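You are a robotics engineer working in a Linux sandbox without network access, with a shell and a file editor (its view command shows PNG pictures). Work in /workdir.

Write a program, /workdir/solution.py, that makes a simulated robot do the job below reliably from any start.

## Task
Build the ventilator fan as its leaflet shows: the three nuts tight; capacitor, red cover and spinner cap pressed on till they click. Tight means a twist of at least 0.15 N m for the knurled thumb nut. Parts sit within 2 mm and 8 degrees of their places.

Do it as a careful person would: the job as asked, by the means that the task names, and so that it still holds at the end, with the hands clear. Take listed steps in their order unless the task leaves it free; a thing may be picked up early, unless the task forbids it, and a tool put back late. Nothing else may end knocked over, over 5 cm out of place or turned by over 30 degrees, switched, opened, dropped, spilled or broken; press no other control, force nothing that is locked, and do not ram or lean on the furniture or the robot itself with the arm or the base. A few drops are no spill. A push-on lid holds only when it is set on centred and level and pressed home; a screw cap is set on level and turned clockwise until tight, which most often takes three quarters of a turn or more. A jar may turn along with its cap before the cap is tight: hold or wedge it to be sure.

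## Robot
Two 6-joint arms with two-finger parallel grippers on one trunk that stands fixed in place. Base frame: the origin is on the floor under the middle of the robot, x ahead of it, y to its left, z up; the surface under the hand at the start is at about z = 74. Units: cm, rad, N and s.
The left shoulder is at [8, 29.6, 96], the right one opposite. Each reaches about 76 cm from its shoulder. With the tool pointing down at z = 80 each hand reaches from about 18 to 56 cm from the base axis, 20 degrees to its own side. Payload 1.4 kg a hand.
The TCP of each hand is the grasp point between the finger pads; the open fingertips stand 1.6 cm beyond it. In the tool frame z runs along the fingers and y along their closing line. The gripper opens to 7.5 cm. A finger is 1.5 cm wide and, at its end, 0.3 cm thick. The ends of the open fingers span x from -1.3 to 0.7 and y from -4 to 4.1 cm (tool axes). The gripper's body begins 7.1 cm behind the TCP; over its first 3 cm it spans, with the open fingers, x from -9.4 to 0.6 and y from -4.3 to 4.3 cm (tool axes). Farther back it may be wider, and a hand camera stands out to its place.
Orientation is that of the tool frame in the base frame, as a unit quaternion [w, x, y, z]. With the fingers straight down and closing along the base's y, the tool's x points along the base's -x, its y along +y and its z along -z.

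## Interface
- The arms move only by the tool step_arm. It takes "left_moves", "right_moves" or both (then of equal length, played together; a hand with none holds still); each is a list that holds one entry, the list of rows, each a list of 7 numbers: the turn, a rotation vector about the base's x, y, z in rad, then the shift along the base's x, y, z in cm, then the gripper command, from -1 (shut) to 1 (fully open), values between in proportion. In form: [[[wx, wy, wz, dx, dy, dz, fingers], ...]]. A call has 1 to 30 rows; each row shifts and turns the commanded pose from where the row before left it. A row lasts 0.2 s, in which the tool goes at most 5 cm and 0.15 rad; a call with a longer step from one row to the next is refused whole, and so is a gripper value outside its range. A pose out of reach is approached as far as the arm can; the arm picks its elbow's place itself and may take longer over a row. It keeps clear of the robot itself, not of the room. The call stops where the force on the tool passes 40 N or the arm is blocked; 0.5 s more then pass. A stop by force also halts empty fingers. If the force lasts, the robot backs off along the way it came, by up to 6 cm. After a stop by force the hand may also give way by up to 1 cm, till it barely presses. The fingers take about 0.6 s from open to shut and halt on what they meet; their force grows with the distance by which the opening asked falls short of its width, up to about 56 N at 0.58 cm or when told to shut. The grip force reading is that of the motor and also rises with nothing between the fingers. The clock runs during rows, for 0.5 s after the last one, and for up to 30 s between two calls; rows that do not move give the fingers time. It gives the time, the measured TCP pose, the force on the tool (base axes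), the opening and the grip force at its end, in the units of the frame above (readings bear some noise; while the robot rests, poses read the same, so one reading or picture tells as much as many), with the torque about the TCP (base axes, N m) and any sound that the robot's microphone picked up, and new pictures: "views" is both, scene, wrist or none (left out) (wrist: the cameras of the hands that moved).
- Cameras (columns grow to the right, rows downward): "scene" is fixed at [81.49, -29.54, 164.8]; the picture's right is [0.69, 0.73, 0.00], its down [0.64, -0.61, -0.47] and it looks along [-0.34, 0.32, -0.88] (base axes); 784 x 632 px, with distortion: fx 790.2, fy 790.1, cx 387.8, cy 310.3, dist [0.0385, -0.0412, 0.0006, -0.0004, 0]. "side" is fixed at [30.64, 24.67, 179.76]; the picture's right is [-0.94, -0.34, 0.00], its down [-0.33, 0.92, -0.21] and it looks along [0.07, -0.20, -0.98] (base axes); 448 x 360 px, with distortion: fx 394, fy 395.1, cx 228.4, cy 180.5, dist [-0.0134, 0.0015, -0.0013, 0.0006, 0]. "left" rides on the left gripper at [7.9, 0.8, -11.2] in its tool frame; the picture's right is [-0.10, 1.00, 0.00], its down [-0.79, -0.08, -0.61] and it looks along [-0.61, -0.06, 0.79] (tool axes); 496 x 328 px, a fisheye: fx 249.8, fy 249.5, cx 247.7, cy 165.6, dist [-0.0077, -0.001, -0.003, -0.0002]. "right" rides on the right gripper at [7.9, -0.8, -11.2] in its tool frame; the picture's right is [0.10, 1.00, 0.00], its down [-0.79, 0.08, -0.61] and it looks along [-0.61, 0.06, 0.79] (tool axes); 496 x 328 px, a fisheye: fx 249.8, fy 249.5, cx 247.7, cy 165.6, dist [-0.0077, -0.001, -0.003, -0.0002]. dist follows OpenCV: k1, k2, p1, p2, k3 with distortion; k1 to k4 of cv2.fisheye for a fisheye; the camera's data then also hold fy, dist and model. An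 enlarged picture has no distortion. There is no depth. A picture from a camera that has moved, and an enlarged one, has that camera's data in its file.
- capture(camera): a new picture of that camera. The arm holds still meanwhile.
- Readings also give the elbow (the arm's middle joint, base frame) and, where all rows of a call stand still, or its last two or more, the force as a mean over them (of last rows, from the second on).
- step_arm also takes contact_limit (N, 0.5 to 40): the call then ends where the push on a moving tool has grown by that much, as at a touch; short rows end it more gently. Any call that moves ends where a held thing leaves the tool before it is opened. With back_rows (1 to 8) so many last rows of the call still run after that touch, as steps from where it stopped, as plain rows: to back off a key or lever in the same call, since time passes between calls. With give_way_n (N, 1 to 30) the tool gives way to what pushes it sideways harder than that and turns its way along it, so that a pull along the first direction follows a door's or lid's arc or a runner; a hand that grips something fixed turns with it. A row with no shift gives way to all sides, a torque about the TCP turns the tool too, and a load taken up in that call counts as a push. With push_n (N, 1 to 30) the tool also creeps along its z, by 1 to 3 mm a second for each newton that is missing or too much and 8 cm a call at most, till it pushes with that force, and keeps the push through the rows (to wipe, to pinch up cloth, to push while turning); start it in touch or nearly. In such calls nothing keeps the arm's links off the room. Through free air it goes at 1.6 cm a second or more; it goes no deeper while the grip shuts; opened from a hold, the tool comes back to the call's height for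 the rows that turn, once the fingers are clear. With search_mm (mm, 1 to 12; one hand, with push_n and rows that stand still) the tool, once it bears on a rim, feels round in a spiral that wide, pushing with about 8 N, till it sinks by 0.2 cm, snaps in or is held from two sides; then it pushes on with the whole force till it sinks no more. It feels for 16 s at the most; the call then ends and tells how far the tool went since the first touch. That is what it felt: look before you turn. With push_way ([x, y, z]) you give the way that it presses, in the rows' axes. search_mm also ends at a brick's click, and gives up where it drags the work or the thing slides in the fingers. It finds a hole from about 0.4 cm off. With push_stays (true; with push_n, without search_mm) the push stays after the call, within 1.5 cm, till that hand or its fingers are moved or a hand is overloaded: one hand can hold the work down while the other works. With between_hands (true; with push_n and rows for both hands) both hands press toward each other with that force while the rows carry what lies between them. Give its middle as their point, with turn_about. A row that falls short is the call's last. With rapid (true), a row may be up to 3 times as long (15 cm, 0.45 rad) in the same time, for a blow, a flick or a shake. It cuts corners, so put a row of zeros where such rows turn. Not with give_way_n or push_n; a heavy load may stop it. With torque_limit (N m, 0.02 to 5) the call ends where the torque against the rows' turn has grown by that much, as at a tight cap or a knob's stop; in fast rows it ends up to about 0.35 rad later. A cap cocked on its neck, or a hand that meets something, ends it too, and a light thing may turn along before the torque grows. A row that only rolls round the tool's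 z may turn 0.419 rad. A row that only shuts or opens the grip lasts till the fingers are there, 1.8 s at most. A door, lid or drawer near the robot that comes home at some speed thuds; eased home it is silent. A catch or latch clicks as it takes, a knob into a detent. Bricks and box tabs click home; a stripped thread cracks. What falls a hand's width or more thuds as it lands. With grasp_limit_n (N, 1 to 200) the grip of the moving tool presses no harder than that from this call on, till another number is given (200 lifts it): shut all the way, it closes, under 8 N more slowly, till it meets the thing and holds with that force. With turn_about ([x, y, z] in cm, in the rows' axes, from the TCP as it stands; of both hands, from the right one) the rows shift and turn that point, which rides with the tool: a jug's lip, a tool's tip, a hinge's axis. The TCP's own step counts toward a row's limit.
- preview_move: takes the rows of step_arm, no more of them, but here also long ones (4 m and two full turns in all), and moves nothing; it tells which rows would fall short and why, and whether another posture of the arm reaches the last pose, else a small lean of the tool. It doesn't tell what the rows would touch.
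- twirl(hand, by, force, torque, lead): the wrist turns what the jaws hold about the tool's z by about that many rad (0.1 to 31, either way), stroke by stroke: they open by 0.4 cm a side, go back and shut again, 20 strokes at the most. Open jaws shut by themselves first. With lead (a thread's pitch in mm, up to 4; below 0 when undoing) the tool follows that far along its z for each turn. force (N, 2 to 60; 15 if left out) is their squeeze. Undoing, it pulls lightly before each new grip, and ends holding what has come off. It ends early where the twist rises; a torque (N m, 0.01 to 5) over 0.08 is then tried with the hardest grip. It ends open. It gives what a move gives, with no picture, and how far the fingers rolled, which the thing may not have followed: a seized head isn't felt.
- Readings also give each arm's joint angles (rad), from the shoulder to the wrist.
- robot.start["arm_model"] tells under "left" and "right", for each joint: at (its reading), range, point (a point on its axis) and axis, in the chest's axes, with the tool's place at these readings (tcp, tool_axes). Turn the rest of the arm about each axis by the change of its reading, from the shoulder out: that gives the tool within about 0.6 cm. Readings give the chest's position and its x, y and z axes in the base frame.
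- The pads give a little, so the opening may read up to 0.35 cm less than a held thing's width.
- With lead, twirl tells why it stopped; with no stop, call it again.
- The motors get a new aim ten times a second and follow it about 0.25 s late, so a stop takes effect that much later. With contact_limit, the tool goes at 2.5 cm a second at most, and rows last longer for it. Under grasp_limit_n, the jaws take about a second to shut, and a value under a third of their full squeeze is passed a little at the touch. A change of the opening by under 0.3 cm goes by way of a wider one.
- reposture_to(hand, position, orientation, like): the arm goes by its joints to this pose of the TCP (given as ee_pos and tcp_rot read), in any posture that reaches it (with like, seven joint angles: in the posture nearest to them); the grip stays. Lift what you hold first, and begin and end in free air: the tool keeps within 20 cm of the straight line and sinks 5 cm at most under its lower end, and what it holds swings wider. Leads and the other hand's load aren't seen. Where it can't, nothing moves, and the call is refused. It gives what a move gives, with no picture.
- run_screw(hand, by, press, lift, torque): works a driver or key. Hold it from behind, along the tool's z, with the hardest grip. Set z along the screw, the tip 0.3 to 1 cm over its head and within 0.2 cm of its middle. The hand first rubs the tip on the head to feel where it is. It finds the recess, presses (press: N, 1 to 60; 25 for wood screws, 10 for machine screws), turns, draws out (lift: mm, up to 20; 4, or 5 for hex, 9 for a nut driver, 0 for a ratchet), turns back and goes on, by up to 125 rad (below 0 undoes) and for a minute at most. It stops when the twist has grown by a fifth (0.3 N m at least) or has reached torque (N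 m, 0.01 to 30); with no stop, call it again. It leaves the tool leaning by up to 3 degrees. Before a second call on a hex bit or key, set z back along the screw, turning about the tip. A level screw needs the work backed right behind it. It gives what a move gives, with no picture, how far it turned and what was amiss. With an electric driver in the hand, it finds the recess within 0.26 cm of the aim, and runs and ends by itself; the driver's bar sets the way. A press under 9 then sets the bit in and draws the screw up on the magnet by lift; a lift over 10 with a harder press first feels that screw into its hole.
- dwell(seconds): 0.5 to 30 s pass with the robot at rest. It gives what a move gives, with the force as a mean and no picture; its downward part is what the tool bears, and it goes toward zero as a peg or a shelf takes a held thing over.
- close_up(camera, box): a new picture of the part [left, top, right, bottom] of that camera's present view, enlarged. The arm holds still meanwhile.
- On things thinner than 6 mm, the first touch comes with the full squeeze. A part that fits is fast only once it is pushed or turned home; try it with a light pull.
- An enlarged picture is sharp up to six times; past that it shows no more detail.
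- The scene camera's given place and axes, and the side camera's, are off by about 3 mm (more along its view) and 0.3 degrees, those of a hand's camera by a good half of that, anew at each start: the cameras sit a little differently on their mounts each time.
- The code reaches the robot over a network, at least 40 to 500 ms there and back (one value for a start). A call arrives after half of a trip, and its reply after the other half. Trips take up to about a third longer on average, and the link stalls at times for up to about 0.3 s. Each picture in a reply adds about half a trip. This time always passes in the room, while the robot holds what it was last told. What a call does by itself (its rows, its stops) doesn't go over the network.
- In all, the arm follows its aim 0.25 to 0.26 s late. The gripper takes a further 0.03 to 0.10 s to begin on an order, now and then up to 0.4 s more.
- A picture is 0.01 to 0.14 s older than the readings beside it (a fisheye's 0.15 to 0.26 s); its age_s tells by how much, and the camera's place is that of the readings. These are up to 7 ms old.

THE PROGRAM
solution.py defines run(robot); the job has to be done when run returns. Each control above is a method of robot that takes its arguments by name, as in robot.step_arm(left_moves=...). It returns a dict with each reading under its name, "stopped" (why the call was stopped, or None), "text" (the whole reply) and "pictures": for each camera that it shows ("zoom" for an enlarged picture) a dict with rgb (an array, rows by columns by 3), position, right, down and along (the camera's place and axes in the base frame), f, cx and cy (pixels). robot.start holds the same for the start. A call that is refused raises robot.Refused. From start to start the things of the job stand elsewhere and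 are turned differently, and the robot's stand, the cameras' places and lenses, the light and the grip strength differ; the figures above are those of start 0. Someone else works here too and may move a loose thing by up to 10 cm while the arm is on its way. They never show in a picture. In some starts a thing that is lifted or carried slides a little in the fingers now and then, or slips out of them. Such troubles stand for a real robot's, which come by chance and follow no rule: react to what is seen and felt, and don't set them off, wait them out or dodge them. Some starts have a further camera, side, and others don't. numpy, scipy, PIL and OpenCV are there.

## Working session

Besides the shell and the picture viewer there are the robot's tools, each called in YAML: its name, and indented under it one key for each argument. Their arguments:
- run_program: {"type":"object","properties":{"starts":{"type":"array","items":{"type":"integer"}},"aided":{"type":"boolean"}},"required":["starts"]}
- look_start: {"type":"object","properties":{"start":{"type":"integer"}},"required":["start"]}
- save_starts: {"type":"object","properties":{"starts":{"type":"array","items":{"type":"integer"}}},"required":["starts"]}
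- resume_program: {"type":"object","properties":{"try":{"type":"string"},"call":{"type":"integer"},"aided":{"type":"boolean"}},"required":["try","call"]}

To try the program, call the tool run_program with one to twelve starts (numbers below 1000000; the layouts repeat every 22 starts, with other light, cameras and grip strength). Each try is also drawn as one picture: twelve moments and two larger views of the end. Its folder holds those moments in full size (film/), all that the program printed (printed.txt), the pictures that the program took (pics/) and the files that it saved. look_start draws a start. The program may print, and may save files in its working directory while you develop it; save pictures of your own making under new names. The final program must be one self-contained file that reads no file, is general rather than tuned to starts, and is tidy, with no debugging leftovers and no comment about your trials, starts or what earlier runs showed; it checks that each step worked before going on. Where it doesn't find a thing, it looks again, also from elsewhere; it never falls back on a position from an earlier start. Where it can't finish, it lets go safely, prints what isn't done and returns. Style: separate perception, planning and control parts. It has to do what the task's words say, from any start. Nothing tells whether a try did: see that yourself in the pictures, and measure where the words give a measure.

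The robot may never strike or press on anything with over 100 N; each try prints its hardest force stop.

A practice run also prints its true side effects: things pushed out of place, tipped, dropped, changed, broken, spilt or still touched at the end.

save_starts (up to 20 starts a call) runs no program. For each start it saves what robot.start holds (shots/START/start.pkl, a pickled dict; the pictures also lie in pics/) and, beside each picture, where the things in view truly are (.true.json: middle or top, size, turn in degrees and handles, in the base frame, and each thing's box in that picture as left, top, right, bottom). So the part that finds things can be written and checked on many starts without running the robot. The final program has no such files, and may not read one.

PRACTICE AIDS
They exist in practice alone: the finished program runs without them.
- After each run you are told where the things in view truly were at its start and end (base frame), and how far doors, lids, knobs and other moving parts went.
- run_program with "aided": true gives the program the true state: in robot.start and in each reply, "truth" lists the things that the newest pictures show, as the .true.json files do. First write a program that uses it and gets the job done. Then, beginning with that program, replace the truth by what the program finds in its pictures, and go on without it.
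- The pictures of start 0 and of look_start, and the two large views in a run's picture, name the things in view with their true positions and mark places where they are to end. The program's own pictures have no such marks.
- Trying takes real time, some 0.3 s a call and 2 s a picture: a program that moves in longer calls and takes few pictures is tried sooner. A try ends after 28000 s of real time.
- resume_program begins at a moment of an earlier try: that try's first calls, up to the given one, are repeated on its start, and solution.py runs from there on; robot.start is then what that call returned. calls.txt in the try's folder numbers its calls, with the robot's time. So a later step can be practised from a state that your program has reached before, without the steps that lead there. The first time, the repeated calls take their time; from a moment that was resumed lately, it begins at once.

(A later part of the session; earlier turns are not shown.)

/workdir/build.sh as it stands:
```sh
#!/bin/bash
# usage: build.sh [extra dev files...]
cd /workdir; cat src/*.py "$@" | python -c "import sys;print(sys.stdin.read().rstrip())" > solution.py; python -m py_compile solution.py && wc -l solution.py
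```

```bash
cd /workdir
cut -c1-260 runs/008_start22/trace.txt | sed 's/  */ /g; s/\[ /[/g' | head -230
```

```text
2 3 calibrate L
4 6 fit frame s0.44 sh1.00 d [-0.64 -0.54 -0.92] [-0.7 1.2 0.8] chi0
6 10 fit frame s0.45 sh1.00 d [0.04 0.12 -0.1 ] [-0.1 -0. 0.2] chi1
8 15 fit frame s0.43 sh0.99 d [0.04 0.07 0.03] [0.1 -0.1 -0.2] chi1
10 19 fit frame s0.41 sh1.00 d [0.15 0.07 0.25] [-0.2 -0.2 0.1] chi6
10 19 calibrate R
13 26 fit frame s0.46 sh0.99 d [0.95 0.8 -0.19] [-0.1 -2.9 0.5] chi2
15 29 fit frame s0.44 sh0.91 d [-0.09 0.09 -0.01] [-0.1 -0.1 0.1] chi1
17 34 fit frame s0.44 sh0.95 d [-0.06 -0.22 -0.01] [0.2 0.1 -0.2] chi4
19 38 fit frame s0.44 sh1.00 d [-0.32 -0.04 0.2 ] [0.8 0.2 0.1] chi5
19 38 take L frame[47.6 5.5 74. ] 
22 47 fit frame s0.40 sh0.96 d [0.66 0.39 0.01] [-0. -0. 1.1] chi1
23 49 settle [47.61 5.62 78.25] 0.15 0.30 2 -> [-0.01 0.1 -0.29 -0. 0. 0. ]
27 53 settle [47.71 5.51 76.55] 0.08 0.08 -> [0.03 0.04 -0.04 -0. 0. 0. ]
30 56 fit frame s0.40 sh0.91 d [-0.09 0.11 0.29] [0.2 0.3 0.1] chi5
30 56 put_down L [36.5 -0.2 74. ]
32 59 fit frame s0.40 sh0.90 d [-0.01 -0.01 0.02] [-0.2 0. -0. ] chi0
37 65 settle [36.53 -0.27 76.23] 0.20 0.12 3 -> [0.66 -0.36 -0.21 -0.02 -0.02 -0. ]
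37 65 let_go L 1.00
40 68 fit frame s0.40 sh0.91 d [-0.81 0.3 0.07] [-0. -0. 0.2] chi7
40 68 TRUE frame [36.6, -0.1, 77.3] [74.0, 80.6] -90.0 tilt 0
40 68 fetch step:capacitor
40 68 take L capacitor[32. 34.4 74. ] 
42 73 fit capacitor s0.52 sh1.00 d [-0.26 -0.16 -0.13] [0.5 -0.5 0.1] chi3
45 76 settle [31.83 34.24 81.09] 0.15 0.30 2 -> [-0.01 0.07 -0.07 0. 0. -0.01]
48 80 settle [31.83 34.24 77.39] 0.08 0.08 -> [0.04 0.07 0.01 0. -0. -0. ]
51 83 fit capacitor s0.46 sh0.78 d [0.07 0.07 -0.03] [0.1 -1.2 -0. ] chi1
51 83 line_up L step:capacitor
53 87 fit capacitor s0.47 sh0.78 d [-0. -0. 0.] [-0.3 -0.2 0. ] chi0
54 87 fit frame s0.45 sh0.47 d [-0.02 0. 0. ] [-0.1 0. -0.2] chi0
57 91 settle [31.16 6.16 79.81] 0.07 0.15 -> [0.01 -0.02 -0.09 -0. 0. -0. ]
58 91 fit capacitor s0.48 sh0.78 d [-0. 0. 0.02] [-0.1 0. 0. ] chi0
59 91 fit frame s0.45 sh0.43 d [-0.08 -0.06 0. ] [-0. 0. -0.1] chi0
62 94 settle [31.11 6.11 79.44] 0.07 0.15 -> [-0.02 -0.03 0.04 0. 0. -0. ]
62 94 over part in frame [-0.01 0.03 1.58] F [3.0, -2.0, -0.4] w 2.35
63 96 h=0.9 part in frame [-0.03 -0.05 1.18] F [0.0, 0.1, 3.0] w 2.35
64 97 h=0.4 part in frame [0.02 -0.09 0.99] F [2.3, -0.3, 5.4] w 2.35
65 100 !! step_arm stopped in row 3 (left hand): it sank and bears again, or is held from two sides; the commanded pose is now the measured one the left tool went since the first touch: [-0.01, 0.01, -0.52] heard: snap stopped in row 3 (left hand): it sank and
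65 100 searched part in frame [-0.08 -0.1 0.31] F [-0.1, 0.0, 0.6] w 2.35
66 102 h=-0.2 part in frame [-0.02 -0.03 0.25] F [-5.3, 5.2, 3.4] w 2.35
67 102 h=-0.3 part in frame [-0. -0.02 0.29] F [-1.2, 2.2, 3.7] w 2.35
68 102 fit capacitor s0.32 sh0.57 d [-0.01 -0. 0.01] [-0.1 0.1 -0. ] chi0
68 102 seen part in frame [-0. -0.03 0.3 ] F [-1.2, 2.2, 3.7] w 2.35
69 105 push10 part in frame [-0.01 -0.03 0.19] F [-3.7, 2.9, 10.5] w 2.35
70 108 push25 part in frame [0.02 -0.12 -0.01] F [-3.9, 4.3, 22.7] w 2.35
71 108 fit capacitor s0.31 sh0.55 d [-0.02 0.01 0.01] [0. 0.2 0. ] chi0
71 108 seen part in frame [0.01 -0.14 -0.01] F [-3.9, 4.3, 22.7] w 2.35
71 108 let_go L
74 112 fit capacitor s0.28 sh0.79 d [-0.03 -0.02 0.18] [0.4 -0.9 0. ] chi2
74 112 fetch step:fuse carrier
74 112 take R carrier[38.4 -10.8 74. ] 
77 121 fit fuse carrier s0.61 sh1.00 d [-1.32 0.18 -0.24] [0. 0.1 -0.4] chi5
79 128 fit fuse carrier s0.72 sh1.00 d [-0.3 -0.16 -0.31] [-0.2 -0.1 -0.4] chi3
80 130 settle [37.74 -10.98 78.16] 0.15 0.30 2 -> [0.05 -0.1 -0.1 -0.01 0. -0.01]
83 133 settle [37.74 -10.98 76.46] 0.08 0.08 -> [0.01 -0.03 0. -0. 0. -0. ]
86 136 fit fuse carrier s0.45 sh0.68 d [-0.06 -0.17 -0.12] [-1.4 -1.1 0.2] chi4
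86 136 line_up R step:fuse carrier
88 142 fit fuse carrier s0.57 sh0.83 d [-0.01 0. -0.03] [-1.3 -0.2 -0. ] chi0
89 142 fit frame s0.47 sh0.66 d [0.36 0.02 0.18] [0. -0.1 -1. ] chi4
94 147 settle [30.78 -5.86 78.69] 0.07 0.15 -> [0.04 -0.01 0.1 0. -0. -0. ]
95 147 fit fuse carrier s0.50 sh0.68 d [-0.01 0.01 -0.03] [-0.2 0.1 0.1] chi0
96 147 fit frame s0.48 sh0.64 d [-0. -0.06 0.03] [0. -0. -0.1] chi0
98 150 settle [30.77 -5.92 78.38] 0.07 0.15 -> [0.04 0.02 0.14 0. -0. 0. ]
98 150 over part in frame [0.03 -0.05 0.86] F [-2.7, -2.9, 0.1] w 1.09
99 151 h=0.3 part in frame [-0.09 0.06 0.63] F [0.1, 0.4, 1.5] w 1.09
100 169 !! step_arm None the right tool went since the first touch: [0.0, -0.04, -0.01]
100 169 searched part in frame [-0.02 0.07 0.01] F [-3.7, 0.4, 12.2] w 1.09
101 170 h=-0.3 part in frame [0. 0.01 -0.02] F [-1.6, 2.1, 12.0] w 1.09
102 170 fit fuse carrier s0.40 sh0.46 d [0. -0. 0.01] [0.1 0. -0. ] chi0
102 170 seen part in frame [0. 0.01 -0.01] F [-1.6, 2.1, 12.0] w 1.09
102 170 let_go R
105 174 TRUE fuse carrier [31.4, -5.9, 76.1] [75.1, 77.1] -90.0 tilt 0
105 174 fit fuse carrier s0.56 sh0.64 d [0.05 -0. 0.09] [0.1 0. -0.4] chi1
105 174 fetch step:red cover
105 174 take R cover[41. -25.8 74. ] 
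107 178 fit red cover s0.62 sh1.00 d [-1.06 -0.67 -0.01] [-0. 0.1 -0.9] chi8
110 182 settle [40.15 -26.38 79.29] 0.15 0.30 2 -> [-0.14 0.04 -0.01 -0. 0.01 -0. ]
118 190 settle [40.15 -26.38 76.59] 0.08 0.08 -> [0.05 0.04 0.05 0. -0. 0. ]
121 193 fit red cover s0.66 sh0.87 d [-0.08 -0.15 -0.11] [-0.2 1.4 -0.3] chi3
121 193 line_up R step:red cover
123 198 fit red cover s0.60 sh0.87 d [0. 0.02 -0.02] [0.3 0. -0.2] chi0
124 198 fit frame s0.45 sh0.66 d [0.07 0.1 0.02] [0. 0. 0.3] chi0
128 203 settle [30.83 -5.78 79.99] 0.07 0.15 -> [0. 0.06 -0.06 0. -0. 0. ]
129 203 fit red cover s0.62 sh0.87 d [0.01 0.01 -0.02] [0. -0. -0.2] chi0
130 203 fit frame s0.46 sh0.62 d [-0. 0.01 0.01] [0. -0. 0.] chi0
133 207 settle [30.82 -5.78 79.66] 0.07 0.15 -> [-0.02 0.06 0.03 -0. -0. -0. ]
133 207 over part in frame [0.05 0.02 2.42] F [-6.1, -6.2, -0.5] w 2.84
134 208 h=1.7 part in frame [-0.09 0.06 1.83] F [-0.1, -0.5, 1.4] w 2.84
135 209 h=1.2 part in frame [-0.04 0.02 1.27] F [0.6, -0.6, 0.8] w 2.84
136 210 h=0.7 part in frame [0.01 0.11 1.09] F [1.6, 3.1, 4.3] w 2.84
137 221 !! step_arm stopped in row 3 (right hand): it sank and bears again, or is held from two sides; the commanded pose is now the measured one the right tool went since the first touch: [-0.11, -0.25, -1.0] heard: snap stopped in row 3 (right hand): it sank
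137 221 searched part in frame [0.22 -0.04 0.17] F [-0.3, 1.0, -1.6] w 2.84
138 222 h=-0.2 part in frame [0.12 -0.09 0.08] F [-3.7, -4.5, 4.4] w 2.84
139 223 h=-0.3 part in frame [0.15 -0.03 0.11] F [-2.1, -2.5, 3.0] w 2.84
140 223 fit red cover s0.62 sh0.87 d [0. -0.01 -0. ] [-0.3 -0.1 -0.1] chi0
140 223 seen part in frame [0.16 -0.03 0.11] F [-2.1, -2.5, 3.0] w 2.84
141 226 push10 part in frame [0.25 -0.06 -0. ] F [-2.0, -3.3, 11.3] w 2.84
142 228 push25 part in frame [0.27 0.01 -0.18] F [-4.1, -2.4, 22.8] w 2.84
143 228 fit red cover s0.63 sh0.87 d [0.01 0.02 0.01] [0.5 -0.2 0.1] chi0
143 228 seen part in frame [0.25 0.02 -0.17] F [-4.1, -2.4, 22.8] w 2.84
143 228 let_go R
146 231 fit red cover s0.39 sh1.00 d [0.02 -0.01 -0.07] [0.6 0. 0.4] chi1
146 231 fetch step:tube
146 231 take L tube[36.3 39.3 74. ] 
149 240 fit tube s0.44 sh1.00 d [-0.74 0.54 -0.23] [0.7 0. 0.1] chi7
150 242 settle [35.67 39.72 80.28] 0.15 0.30 2 -> [0.03 -0.01 -0.11 -0. -0. 0. ]
153 246 settle [35.67 39.72 77.08] 0.08 0.08 -> [-0.02 0.04 -0.02 -0. 0. 0. ]
156 248 fit tube s0.34 sh0.50 d [-0.01 0.05 -0.04] [0.5 -1. -0. ] chi0
156 248 line_up L step:tube
158 254 fit tube s0.42 sh0.50 d [0.01 0.01 -0.02] [0.1 0.1 -0. ] chi0
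159 254 fit frame s0.41 sh0.65 d [-0.21 -0.15 -0.03] [-0.1 0. 0.6] chi2
163 258 settle [31.26 -0.15 84.47] 0.07 0.15 -> [-0.02 -0. 0.01 -0. 0. 0. ]
164 258 fit tube s0.37 sh0.50 d [0.01 -0.01 -0.01] [0. 0.1 -0. ] chi0
165 258 fit frame s0.40 sh0.60 d [-0.08 -0.05 -0.02] [-0.1 0. -0.1] chi0
166 260 settle [31.18 -0.17 84.12] 0.07 0.15 -> [-0. -0.03 -0.12 -0. 0. 0. ]
166 260 over part in frame [-0.02 0.01 5.87] F [-0.1, 0.1, 1.5] w 1.05
167 262 h=5.0 part in frame [-0.01 0.02 5.1 ] F [0.6, -1.6, 2.0] w 1.05
168 263 h=4.5 part in frame [0.07 0. 4.57] F [6.1, -5.5, -0.3] w 1.05
169 264 h=3.0 part in frame [-0.06 -0.07 3.06] F [-0.1, 0.7, 0.9] w 1.05
170 266 h=1.5 part in frame [-0.04 -0.06 1.49] F [1.2, -1.4, 0.0] w 1.05
171 267 h=1.0 part in frame [-0.05 0.04 1.04] F [3.5, -3.1, 0.9] w 1.05
172 268 h=0.5 part in frame [0.02 -0.11 0.58] F [0.6, -0.4, 0.6] w 1.05
173 269 h=0.0 part in frame [-0.02 -0.04 0.13] F [0.0, 0.2, 2.4] w 1.05
174 270 h=-0.3 part in frame [0.02 -0. 0.12] F [-0.5, 1.5, 3.0] w 1.05
175 270 fit tube s0.34 sh0.44 d [-0.02 -0. 0.02] [0.1 0.7 -0. ] chi0
175 270 seen part in frame [0.02 -0.02 0.14] F [-0.5, 1.5, 3.0] w 1.05
175 270 let_go L
178 274 TRUE tube [31.7, -0.1, 77.4] [75.4, 79.4] 11.0 tilt 0
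178 274 fit tube s0.31 sh0.94 d [0.04 0.02 0.24] [-0.2 -0.1 0. ] chi1
178 274 fetch step:tube
178 274 take L tube[44.1 23.8 75.2] 
180 278 fit tube s0.37 sh0.87 d [-0.58 0.3 -0.08] [0.2 -0.1 0. ] chi3
182 281 settle [43.55 24.07 81.49] 0.15 0.30 2 -> [0.04 -0.04 -0.23 0. 0. -0. ]
185 285 settle [43.55 24.07 78.29] 0.08 0.08 -> [0.01 -0.02 0.02 0. 0. 0. ]
188 287 fit tube s0.32 sh0.71 d [0.09 0.01 0.01] [-0.3 -1. 0. ] chi0
188 287 line_up L step:tube
190 292 fit tube s0.35 sh0.71 d [0. -0.01 -0. ] [0. 0.1 -0. ] chi0
191 292 fit frame s0.44 sh0.69 d [0.24 0.03 0.02] [-0.1 -0. 0.3] chi1
198 300 settle [38.54 -4.18 84.37] 0.07 0.15 -> [-0.12 0.16 -0.23 0. 0. -0. ]
199 300 fit tube s0.36 sh0.71 d [0. -0.01 -0. ] [0.1 0.1 0. ] chi0
200 300 fit frame s0.43 sh0.69 d [-0.08 0.01 0.01] [-0. -0. 0.] chi0
202 303 settle [38.47 -4.16 84.03] 0.07 0.15 -> [-0.06 0.01 -0.13 0. 0. -0. ]
202 303 over part in frame [0.02 0.07 5.88] F [-10.2, 11.2, -1.9] w 1.09
203 304 h=5.0 part in frame [-0.04 -0.11 5.22] F [-9.6, 11.8, -1.2] w 1.09
204 305 h=4.5 part in frame [0.08 -0. 4.63] F [10.0, -10.7, 0.3] w 1.09
205 307 h=3.0 part in frame [-0.09 -0.02 3.06] F [3.8, -4.7, 0.2] w 1.09
206 308 h=1.5 part in frame [-0.12 -0.04 1.9 ] F [1.0, -1.6, 0.3] w 1.09
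207 328 !! step_arm None the left tool went since the first touch: [0.01, -0.04, -0.01]
207 328 searched part in frame [-0.06 -0.09 -0.05] F [-2.2, 2.2, 11.0] w 1.09
208 328 h=-0.3 part in frame [-0.09 0.03 0.01] F [2.0, -3.8, 13.3] w 1.09
209 328 fit tube s0.37 sh0.65 d [0.04 0.02 -0.02] [0.2 0.1 0. ] chi0
209 328 seen part in frame [-0.11 0.07 -0.02] F [2.0, -3.8, 13.3] w 1.09
209 328 let_go L
212 332 TRUE tube [39.0, -4.2, 77.4] [75.4, 79.4] 65.0 tilt 0
212 332 fit tube s0.51 sh0.94 d [-0.01 -0.02 -0.08] [0.2 0.2 -0. ] chi0
212 332 fetch step:tube
212 332 take L tube[53.5 38.4 74. ] 
214 338 fit tube s0.38 sh1.00 d [-0.38 0.21 -0.16] [0.6 0. 0. ] chi2
216 343 fit tube s0.49 sh1.00 d [0.09 0.04 -0.22] [0.6 -0. 0. ] chi2
218 346 fit tube s0.41 sh1.00 d [0.05 0.19 -0.2 ] [0.6 -0. 0. ] chi2
220 349 settle [53.17 38.64 80.25] 0.15 0.30 2 -> [-0. 0.09 0.24 0.01 0. 0.01]
224 354 settle [53.17 38.65 77.05] 0.08 0.08 -> [0.06 0.06 0.08 0. -0. 0. ]
227 356 fit tube s0.37 sh0.50 d [-0.07 0. -0.13] [0.3 -0.1 0. ] chi1
227 356 line_up L step:tube
229 363 fit tube s0.44 sh0.50 d [-0.01 -0.02 -0.03] [0.1 0.1 -0. ] chi0
230 363 fit frame s0.40 sh0.63 d [0.02 0.05 -0.02] [0. -0. -0.4] chi0
237 371 settle [38.47 4.18 84.47] 0.07 0.15 -> [-0.02 -0.02 0.05 -0.01 0. -0. ]
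238 371 fit tube s0.44 sh0.49 d [-0.01 -0.01 -0.02] [0.1 0. 0. ] chi0
239 371 fit frame s0.40 sh0.58 d [-0.03 -0. -0.01] [0. 0. -0.1] chi0
246 378 settle [38.45 4.19 84.14] 0.07 0.15 -> [-0.1 0.03 -0.12 0. 0. 0. ]
246 378 over part in frame [0.05 0.11 5.87] F [0.7, -1.0, 0.6] w 1.05
247 379 h=5.0 part in frame [-0.12 -0.06 5.29] F [1.4, -2.9, 1.2] w 1.05
248 380 h=4.5 part in frame [-0.03 0.04 4.87] F [0.6, -0.8, 1.5] w 1.05
249 401 !! step_arm None the left tool went since the first touch: [0.01, -0.01, -0.02]
249 401 searched part in frame [0.15 0.06 -0.23] F [-2.7, 1.5, 11.9] w 1.05
250 402 h=-0.3 part in frame [0. 0.07 -0.33] F [-4.0, 2.6, 11.9] w 1.05
251 402 fit tube s0.36 sh0.28 d [0.03 0.02 -0.01] [1.3 -0.2 0. ] chi0
251 402 seen part in frame [-0.02 0.1 -0.34] F [-4.0, 2.6, 11.9] w 1.05
251 402 let_go L
254 405 TRUE tube [38.9, 4.1, 78.0] [76.0, 80.0] 115.0 tilt 0
254 405 fit tube s0.20 sh0.59 d [-0.07 -0. 0.6 ] [0.1 -2.4 0. ] chi11
254 405 fetch step:bearing
254 405 take L bearing[43.9 40.8 74. ] 
256 413 fit bearing s0.45 sh1.00 d [-0.34 0.24 -0.19] [0.1 0.1 0. ] chi2
259 416 settle [43.52 41.02 77.48] 0.15 0.30 2 -> [-0.03 -0.07 -0.01 0.01 0.01 -0. ]
265 422 settle [43.52 41.02 75.78] 0.08 0.08 -> [0.05 0.03 0.04 0. -0. 0. ]
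268 425 fit bearing s0.40 sh0.91 d [0.11 0.07 -0.09] [0.3 -1.1 0. ] chi1
268 425 line_up L step:bearing
270 431 fit bearing s0.44 sh0.91 d [-0. -0.01 -0.03] [0.5 0.3 -0. ] chi0
271 431 fit frame s0.40 sh0.60 d [-0.05 -0.09 -0.05] [-0. -0. 0.3] chi1
278 439 settle [35.9 0. 77.96] 0.07 0.15 -> [0.1 -0.04 0.1 -0. -0. 0. ]
279 439 fit bearing s0.49 sh0.90 d [0.01 -0.01 -0.02] [-0.1 -0.1 -0. ] chi0
280 439 fit frame s0.38 sh0.54 d [-0.11 -0.03 -0. ] [-0. -0. 0.] chi0
282 442 settle [35.8 -0.02 77.63] 0.07 0.15 -> [-0.05 -0.02 -0.04 -0. -0. 0. ]
282 442 over part in frame [-0.02 0.05 0.82] F [-1.4, 3.8, -0.2] w 2.27
283 443 h=0.0 part in frame [0.04 -0.02 0.43] F [2.3, -2.9, 2.0] w 2.27
284 443 fit bearing s0.44 sh0.90 d [-0. 0. 0.] [0. 0. 0.] chi0
284 443 seen part in frame [0.04 -0.02 0.43] F [2.3, -2.9, 2.0] w 2.27
284 443 let_go L
286 447 !! step_arm stopped in row 4 (left hand): the held thing left the tool; the commanded pose is now the measured one stopped in row 4 (left hand): the held thing left the tool; the commanded pose is now the measured one
287 447 TRUE bearing [36.6, -0.1, 75.9] [75.1, 76.7] -148.0 tilt 15
287 447 fit bearing s0.26 sh0.94 d [0.1 0.05 0.36] [-0.3 0.5 -0. ] chi7
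287 447 fetch step:stator
287 447 take R stator[38.9 -34.7 74. ] 
290 456 fit stator s0.33 sh1.00 d [-1.02 -0.69 -0.22] [-0. 0.1 -0.1] chi12
291 457 settle [38.05 -35.28 79.74] 0.15 0.30 2 -> [0.03 -0.11 -0.06 -0.01 -0. -0. ]
295 462 settle [38.05 -35.28 77.04] 0.08 0.08 -> [0.01 -0.04 -0.02 -0. 0. -0. ]
298 465 fit stator s0.41 sh0.97 d [0.09 -0.17 -0.17] [-0.5 -0.7 0. ] chi4
298 465 line_up R step:stator
300 470 fit stator s0.37 sh0.97 d [0.02 0.03 -0.05] [0.2 -0.2 -0. ] chi0
301 470 fit frame s0.45 sh0.53 d [0.24 -0.08 0.02] [0. 0. -0.7] chi2
308 478 settle [35.95 -0.25 80.5 ] 0.07 0.15 -> [0.09 0.06 0.1 0.01 -0. -0. ]
309 478 fit stator s0.39 sh0.97 d [0.01 0.01 -0.01] [0.2 -0.2 -0. ] chi0
310 478 fit frame s0.45 sh0.48 d [-0.17 0.13 0.03] [0. 0. 0.2] chi1
311 480 settle [35.81 -0.14 80.18] 0.07 0.15 -> [-0.06 0.01 -0.14 0. 0. 0. ]
311 480 over part in frame [0.02 0.07 1.54] F [0.3, 1.5, -2.8] w 5.91
312 481 h=0.6 part in frame [-0.03 -0.01 0.98] F [0.0, 0.0, -2.8] w 5.91
313 482 h=0.1 part in frame [-0. -0.03 0.59] F [1.2, 1.1, -1.2] w 5.91
314 500 !! step_arm None the right tool went since the first touch: [0.05, 0.19, -0.34]
314 500 searched part in frame [-0.24 0.16 0.16] F [0.4, -0.5, 8.1] w 5.91
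315 501 h=-0.3 part in frame [-0.07 -0.14 -0.1 ] F [-5.6, -6.1, 9.7] w 5.91
316 501 fit stator s0.26 sh0.81 d [-0.04 -0.13 -0.02] [-3.4 1.8 0. ] chi1
316 501 seen part in frame [0.07 -0.19 -0.12] F [-5.6, -6.1, 9.7] w 5.91
316 501 let_go R
319 504 TRUE stator [36.6, 0.0, 77.9] [75.5, 80.4] -8.0 tilt 9
319 504 fit stator s0.21 sh1.00 d [0.04 0.01 0.31] [-0.1 1. -0. ] chi3
319 504 fetch step:rotor
319 504 take L rotor[67.2 35. 74. ] 
322 513 fit rotor s0.29 sh1.00 d [-0.62 0.16 -0.07] [0.2 0.1 0. ] chi3
322 513 SETBACK the rotor is not where it was
```

```bash
cd /workdir; ls; wc -l src/* dev/*; cat build.sh
```

```text
__pycache__
build.sh
dev
pics
runs
shots
solution.py
src
start0
v
    106 src/a_geometry.py
    201 src/b_solids.py
     86 src/c_robot.py
    122 src/d_parts.py
    187 src/e_fitting.py
    123 src/f_calibration.py
    234 src/h_planning.py
    131 src/i_arm.py
    193 src/j_job.py
    137 dev/D.pkl
      0 dev/__pycache__
   1605 dev/calib.pkl
     17 dev/data.py
     37 dev/exp.py
     35 dev/kin.py
     20 dev/lib.py
     59 dev/meas.py
     46 dev/trace.py
     43 dev/util.py
   3382 total
#!/bin/bash
# usage: build.sh [extra dev files...]
cd /workdir; cat src/*.py "$@" | python -c "import sys;print(sys.stdin.read().rstrip())" > solution.py; python -m py_compile solution.py && wc -l solution.pywc: dev/__pycache__: Is a directory
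```

```bash
cd /workdir; cat src/a_geometry.py src/b_solids.py src/c_robot.py
```

```text
"""Builds the ventilator fan that the leaflet shows.

Units are cm, rad, N and s. A pose is a 4 x 4 matrix. The file has four parts: models of the
robot and the things, perception, planning, and control.
"""
import functools
import itertools

import cv2
import numpy as np
from scipy.spatial import ConvexHull
from scipy.spatial.transform import Rotation

cv2.setNumThreads(1)

# ======================================================================================
# Geometry
# ======================================================================================

TABLE = 74.0
EX, EY, EZ = np.eye(3)


def rot(vector):
    return cv2.Rodrigues(np.asarray(vector, float))[0]


def rotvec(matrix):
    skew = 0.5 * np.array([matrix[2, 1] - matrix[1, 2], matrix[0, 2] - matrix[2, 0], matrix[1, 0] - matrix[0, 1]])
    cosine = (np.trace(matrix[:3, :3]) - 1) / 2
    if cosine < -0.9:
        return Rotation.from_matrix(matrix[:3, :3]).as_rotvec()
    return unit(skew) * np.arctan2(norm(skew), cosine)


def pose(turn=None, place=(0, 0, 0)):
    result = np.eye(4)
    if turn is not None:
        result[:3, :3] = turn
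    result[:3, 3] = place
    return result


def upright(x, y, z, yaw=0.0):
    return pose(rot([0, 0, yaw]), (x, y, z))


def inverse(at):
    return pose(at[:3, :3].T, -at[:3, :3].T @ at[:3, 3])


def carry(at, points):
    return np.asarray(points, float) @ at[:3, :3].T + at[:3, 3]


def shifted(at, shift):
    return pose(at[:3, :3], at[:3, 3] + shift)


def turned(at, vector, about):
    turn = rot(vector)
    return pose(turn @ at[:3, :3], about + turn @ (at[:3, 3] - about))


def nudged(at, offset):
    """A pose after a shift and a turn about its own origin, six numbers in the outer axes."""
    return pose(rot(offset[3:]) @ at[:3, :3], at[:3, 3] + offset[:3])


def offset_between(start, end):
    return np.concatenate([end[:3, 3] - start[:3, 3], rotvec(end[:3, :3] @ start[:3, :3].T)])


def spread_of(shifts, turns, axes=np.eye(3), pivot=np.zeros(3)):
    """The covariance of a pose that may shift along the axes and turn about a point beside its origin."""
    slopes = np.block([[axes, np.cross(pivot, axes.T).T], [np.zeros((3, 3)), axes]])
    return slopes * np.square(np.concatenate([np.broadcast_to(v, 3) for v in (shifts, turns)])) @ slopes.T


def norm(vector):
    return np.sqrt(np.square(vector).sum(-1))


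def unit(vector):
    vector = np.asarray(vector, float)
    return vector / np.maximum(norm(vector), 1e-12)[..., None]


def wrap(angle, period=2 * np.pi):
    return (angle + period / 2) % period - period / 2


def yaw_of(at):
    return np.arctan2(at[1, 0] - at[0, 1], at[0, 0] + at[1, 1])


def swing(start, end):
    """The least turn that takes one unit vector to another, as a rotation vector."""
    axis = np.cross(start, end)
    return unit(axis) * np.arctan2(norm(axis), start @ end)


def angle_between(first, second):
    return np.arctan2(norm(np.cross(first, second)), first @ second)


# ======================================================================================
# Solids: they give the edges that a camera sees, ray hits and distances
# ======================================================================================

def strung(corners, spacing):
    """Points along the line through some corners."""
    return np.vstack([np.linspace(a, b, 1 + int(norm(b - a) / spacing), endpoint=False)
                      for a, b in itertools.pairwise(corners)])


class Lathe:
    """A solid of revolution about a vertical axis. The profile (r, z) runs anticlockwise."""

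    def __init__(self, profile, colour, x=0.0, y=0.0, smooth=(), blind=(), weight=1.0):
        self.profile = np.array(profile, float)
        self.colours = [colour] * len(profile) if isinstance(colour, str) else list(colour)
        self.origin = np.array([x, y, 0.0])
        self.smooth, self.blind, self.weight = set(smooth), set(blind), weight
        self.steps = np.roll(self.profile, -1, 0) - self.profile
        self.normals = unit(self.steps[:, ::-1] * [1, -1])
        (self.bore, self.low), (self.radius, self.high) = self.profile.min(0), self.profile.max(0)
        self.middle = self.origin + EZ * (self.low + self.high) / 2
        self.reach = np.hypot(self.radius, (self.high - self.low) / 2)

    def edges(self, eye, spacing):
        eye = eye - self.origin
        for k, (r, z) in enumerate(self.profile):
            if r < 0.05 or k in self.blind:
                continue
            angles = np.linspace(0, 2 * np.pi, max(10, int(2 * np.pi * r / spacing)), endpoint=False)
            out = np.stack([np.cos(angles), np.sin(angles), 0 * angles], 1)
            points = out * r + EZ * z
            sight = eye - points
            before, after = (((out * n[0] + EZ * n[1]) * sight).sum(1) > 0
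                             for n in (self.normals[k - 1], self.normals[k]))
            weights = np.where(before != after, 1.0, 0.0 if k in self.smooth else 0.5 * before)
            yield points + self.origin, np.cross(EZ, out), weights * self.weight
        across, bearing = np.hypot(*eye[:2]), np.arctan2(eye[1], eye[0])
        for (r, z), step, normal in zip(self.profile, self.steps, self.normals):
            if normal[0] < 0.3:
                continue
            cosine = (normal[0] * r + normal[1] * (z - eye[2])) / (normal[0] * max(across, 1e-6))
            count = int(norm(step) / spacing + 0.5)
            if abs(cosine) >= 1 or not count:
                continue
            along = (np.arange(count)[:, None] + 0.5) / count
            for angle in (bearing + np.arccos(cosine), bearing - np.arccos(cosine)):
                out = np.array([np.cos(angle), np.sin(angle), 0])
                way = out * step[0] + EZ * step[1]
                yield (self.origin + out * r + EZ * z + along * way, np.tile(unit(way), (count, 1)),
                       np.full(count, self.weight))

    def cast(self, eye, rays):
        """Distance along each unit ray to its first hit, and the index of the face hit."""
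        eye = eye - self.origin
        (r, z), (dr, dz) = self.profile.T, self.steps.T
        flat = np.abs(dz) < 1e-6
        slope = dr / np.where(flat, 1, dz)
        base, rise = r + slope * (eye[2] - z), rays[:, 2:]
        square, mixed = (rays[:, :2] ** 2).sum(1)[:, None], (rays[:, :2] @ eye[:2])[:, None]
        a, b, c = square - (slope * rise) ** 2, mixed - base * slope * rise, eye[:2] @ eye[:2] - base ** 2
        with np.errstate(all="ignore"):
            root = np.sqrt(b * b - a * c)
            best = np.full(a.shape, np.inf)
            for t in ((-b - root) / a, (-b + root) / a):
                part = (eye[2] + t * rise - z) / dz
                best = np.where(~flat & (t > 0) & (part >= 0) & (part <= 1) & (t < best), t, best)
            t = (z - eye[2]) / rise
            part = (np.sqrt(square * t * t + 2 * mixed * t + eye[:2] @ eye[:2]) - r) / dr
            best = np.where(flat & (t > 0) & (part >= 0) & (part <= 1), t, best)
        return best.min(1), best.argmin(1)

    def distance(self, points):
        points = points - self.origin
        r = np.hypot(points[..., 0], points[..., 1])
        across = np.maximum(r - self.radius, self.bore - r) if self.bore > 1.0 else r - self.radius
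        along = np.maximum(self.low - points[..., 2], points[..., 2] - self.high)
        return np.where((across > 0) & (along > 0), np.hypot(across, along), np.maximum(across, along))

    def outline(self):
        angles = np.linspace(0, 2 * np.pi, 16, endpoint=False)
        ring = np.stack([np.cos(angles), np.sin(angles), 0 * angles], 1)
        return np.vstack([self.origin + ring * r + EZ * z for r, z in self.profile])

    def cloud(self):
        """Points on the surface, close enough together to tell when a finger meets it."""
        rings = []
        for r, _, z in strung(np.insert(np.vstack([self.profile, self.profile[:1]]), 1, 0, axis=1), 0.5):
            angles = np.linspace(0, 2 * np.pi, max(6, int(2 * np.pi * r / 0.4)), endpoint=False)
            rings.append(self.origin + np.stack([r * np.cos(angles), r * np.sin(angles), z + 0 * angles], 1))
        return np.vstack(rings)


class Hull:
    """A convex solid given by its corners. It hides and blocks, but shows no edges."""

    def __init__(self, corners, colour="dark"):
        self.corners = np.array(corners, float)
        self.planes = np.unique(ConvexHull(self.corners).equations.round(6), axis=0)
        self.colours = [colour] * len(self.planes)
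        self.middle = (self.corners.min(0) + self.corners.max(0)) / 2
        self.reach = norm(self.corners - self.middle).max()

    def edges(self, eye, spacing):
        return []

    def cast(self, eye, rays):
        rate = rays @ self.planes[:, :3].T
        with np.errstate(all="ignore"):
            t = -(self.planes[:, :3] @ eye + self.planes[:, 3]) / np.where(rate == 0, 1e-12, rate)
        entries = np.where(rate < 0, t, -np.inf)
        entry, leave = entries.max(1), np.where(rate >= 0, t, np.inf).min(1)
        return np.where((entry < leave) & (entry > 0), entry, np.inf), entries.argmax(1)

    def distance(self, points):
        return (points @ self.planes[:, :3].T + self.planes[:, 3]).max(-1)

    def outline(self):
        return self.corners


class Box(Hull):
    """A box with rounded edges."""

    def __init__(self, size, middle, colour="dark", yaw=0.0, bevel=0.0, weight=1.0):
        self.half, self.at = np.array(size) / 2.0, upright(*middle, yaw)
        self.bevel, self.weight = bevel, weight
        signs = np.array(list(itertools.product((-1, 1), repeat=3)))
        super().__init__(carry(self.at, signs * (self.half - 0.6 * bevel)), colour)

    def edges(self, eye, spacing):
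        eye, core, axes = carry(inverse(self.at), eye), self.half - self.bevel, np.eye(3)
        for k, first, second in itertools.product(range(3), (-1, 1), (-1, 1)):
            faces = axes[(k + 1) % 3] * first, axes[(k + 2) % 3] * second
            corner = (faces[0] + faces[1]) * core
            seen = [face @ (eye - corner) > self.bevel for face in faces]
            count = int(2 * core[k] / spacing + 0.5)
            if not any(seen) or not count or not self.weight:
                continue
            out = unit(faces[0] + faces[1])
            if not all(seen):
                side = unit(np.cross(axes[k], eye - corner))
                out = side * np.sign(side @ out)
            along = (2 * np.arange(count)[:, None] + 1) / count - 1
            points = corner + out * self.bevel + along * core[k] * axes[k]
            yield (carry(self.at, points), np.tile(self.at[:3, k], (count, 1)),
                   np.full(count, self.weight * (0.4 if all(seen) else 1.0)))

    def distance(self, points):
        over = np.abs((points - self.at[:3, 3]) @ self.at[:3, :3]) - self.half
        return norm(np.maximum(over, 0)) + np.minimum(over.max(-1), 0)

    def cloud(self):
        return strung(self.corners[[0, 1, 3, 2, 0, 4, 5, 1, 5, 7, 3, 7, 6, 2, 6, 4]], 0.4)


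class Sheet(Hull):
    """A thin sheet given by its outline."""

    def __init__(self, loop, colour):
        self.loop = np.array(loop, float)
        super().__init__(np.vstack([self.loop - 0.03 * EZ, self.loop + 0.03 * EZ]), colour)

    def edges(self, eye, spacing):
        for start, end in zip(self.loop, self.loop[1:]):
            count = max(1, int(norm(end - start) / spacing + 0.5))
            along = (np.arange(count)[:, None] + 0.5) / count
            yield start + along * (end - start), np.tile(unit(end - start), (count, 1)), np.full(count, 0.5)

    def cloud(self):
        return strung(self.loop, 0.4)


class Body:
    """Solids at a pose."""

    def __init__(self, solids, at=None):
        self.solids, self.at = solids, np.eye(4) if at is None else at

    def cast(self, eye, rays):
        """Distance along each unit ray to its first hit, and the colour there."""
        eye, rays = carry(inverse(self.at), eye), rays @ self.at[:3, :3]
        nearest, colours = np.full(len(rays), np.inf), np.full(len(rays), "", object)
        for solid in self.solids:
            away = solid.middle - eye
            near = np.flatnonzero(away @ away - (rays @ away) ** 2 < solid.reach ** 2)
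            if len(near):
                t, face = solid.cast(eye, rays[near])
                first = t < nearest[near]
                nearest[near[first]] = t[first]
                colours[near[first]] = np.array(solid.colours, object)[face[first]]
        return nearest, colours

    def distance(self, points):
        points = (points - self.at[:3, 3]) @ self.at[:3, :3]
        return np.min([solid.distance(points) for solid in self.solids], 0)

    def outline(self):
        return carry(self.at, np.vstack([solid.outline() for solid in self.solids]))


# ======================================================================================
# Models: the arms and their grippers
# ======================================================================================

SIDES = {"left": 1.0, "right": -1.0}
LOWEST = np.array([-2.583, -1.535, 0.3, -1.535, 0.035, -2.059])
HIGHEST = np.array([3.019, 2.059, 3.054, 1.535, 3.106, 2.059])
UPPER_ARM, FOREARM, WRIST, HAND = 26.4, np.array([24.5, 0, 6.0]), 7.4, np.array([4.4, 0, 16.63])
DOWN = np.diag([-1.0, 1, -1])
FINGERTIP, WIDEST = 1.6, 7.5


def tool_turn(heading, tilt=0.0):
    """Fingers that close level and lean from straight down toward a heading."""
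    return rot([0, 0, heading]) @ rot([0, -tilt, 0]) @ DOWN


class Linkage:
    """The six joints of one arm."""

    def __init__(self, side, chest):
        self.sign = SIDES[side]
        self.base = np.array(chest) + [6, 30 * self.sign, 0]

    def chain(self, q):
        """The tool's pose, and a point on each joint's axis."""
        swivel = rot([0, 0, -self.sign * q[0]])
        shoulder = self.base + 2 * swivel[:, 0]
        elbow = shoulder + swivel @ [UPPER_ARM * np.sin(q[1]), 0, UPPER_ARM * np.cos(q[1])]
        wrist = elbow + swivel @ rot([0, q[1] + q[2] - np.pi / 2, 0]) @ FOREARM
        turn = swivel @ rot([0, q[1] + q[2] + q[3] - np.pi, 0])
        knuckle = wrist - WRIST * turn[:, 2]
        turn = turn @ rot([self.sign * (q[4] - np.pi / 2), 0, 0]) @ rot([0, 0, self.sign * q[5]]) @ DOWN
        return pose(turn, knuckle + turn @ HAND), np.array([self.base, shoulder, elbow, wrist, knuckle])

    def tool(self, q):
        return self.chain(q)[0]

    def joints(self, tool):
        """The joint angles for a pose of the tool, whatever their limits; None if it is too far."""
        x, y, z = tool[:3, 3] - tool[:3, :3] @ HAND - self.base
        swivel = np.arctan2(y, x)
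        turn = rot([0, 0, -swivel]) @ tool[:3, :3] @ DOWN
        pitch, roll = np.arctan2(turn[0, 2], turn[2, 2]), np.arctan2(turn[1, 0], turn[1, 1])
        lean = -np.arcsin(np.clip(turn[1, 2], -1, 1))
        out, up, lower = np.hypot(x, y) - 2 + WRIST * np.sin(pitch), z + WRIST * np.cos(pitch), norm(FOREARM)
        cosine = (out ** 2 + up ** 2 - UPPER_ARM ** 2 - lower ** 2) / (2 * UPPER_ARM * lower)
        if abs(cosine) > 1:
            return None
        bend = np.arccos(cosine)
        shoulder = np.arctan2(out, up) - np.arctan2(lower * np.sin(bend), UPPER_ARM + lower * cosine)
        elbow = bend + np.arctan2(FOREARM[2], FOREARM[0])
        return np.array([-self.sign * swivel, shoulder, elbow, pitch - shoulder - elbow + np.pi,
                         np.pi / 2 + self.sign * lean, self.sign * roll])

    def loads(self, q):
        """Roughly the torques of the arm's own weight on its three level joints, in N m."""
        tool, points = self.chain(q)
        out = unit(points[1] - points[0])
        masses = np.array([points[2], points[3], (points[4] + tool[:3, 3]) / 2]) @ out
        return np.array([0.1 * (masses[k:] - points[k + 1] @ out).sum() for k in range(3)])


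def limit_margin(q):
    return min((q - LOWEST).min(), (HIGHEST - q).min())


FINGER_SECTIONS = [(FINGERTIP, -0.55, 0.22), (-1.1, -3.2, 0.65), (-3.9, -6.0, 2.1), (-5.0, -9.4, 2.8),
                   (-6.6, -9.4, 2.8)]
PALM = [Box((10.2, 9.2, 2.4), (-4.5, 0, -7.8), weight=0), Box((7, 6, 14), (-5, 0, -16), weight=0)]
CAMERA_MOUNT = [Box((10, 2, 1.2), (3.5, 0, -12.2), weight=0),
                Hull([(x, y, z) for x, z in ((8.9, -10.4), (6.9, -12), (10.4, -12.4), (8.4, -13.9)) for y in (-2, 2)])]


@functools.cache
def finger_solids(tenths):
    """Both fingers at an opening in mm; each section gives z, the least x and the thickness."""
    return [Hull([(x, side * (tenths / 20 + y), z) for z, least, thickness in pair
                  for x in (least, 0.6) for y in (0, thickness)])
            for pair in itertools.pairwise(FINGER_SECTIONS) for side in (-1, 1)]


def gripper_body(tool, opening):
    return Body(finger_solids(round(10 * opening)) + PALM, tool)
```

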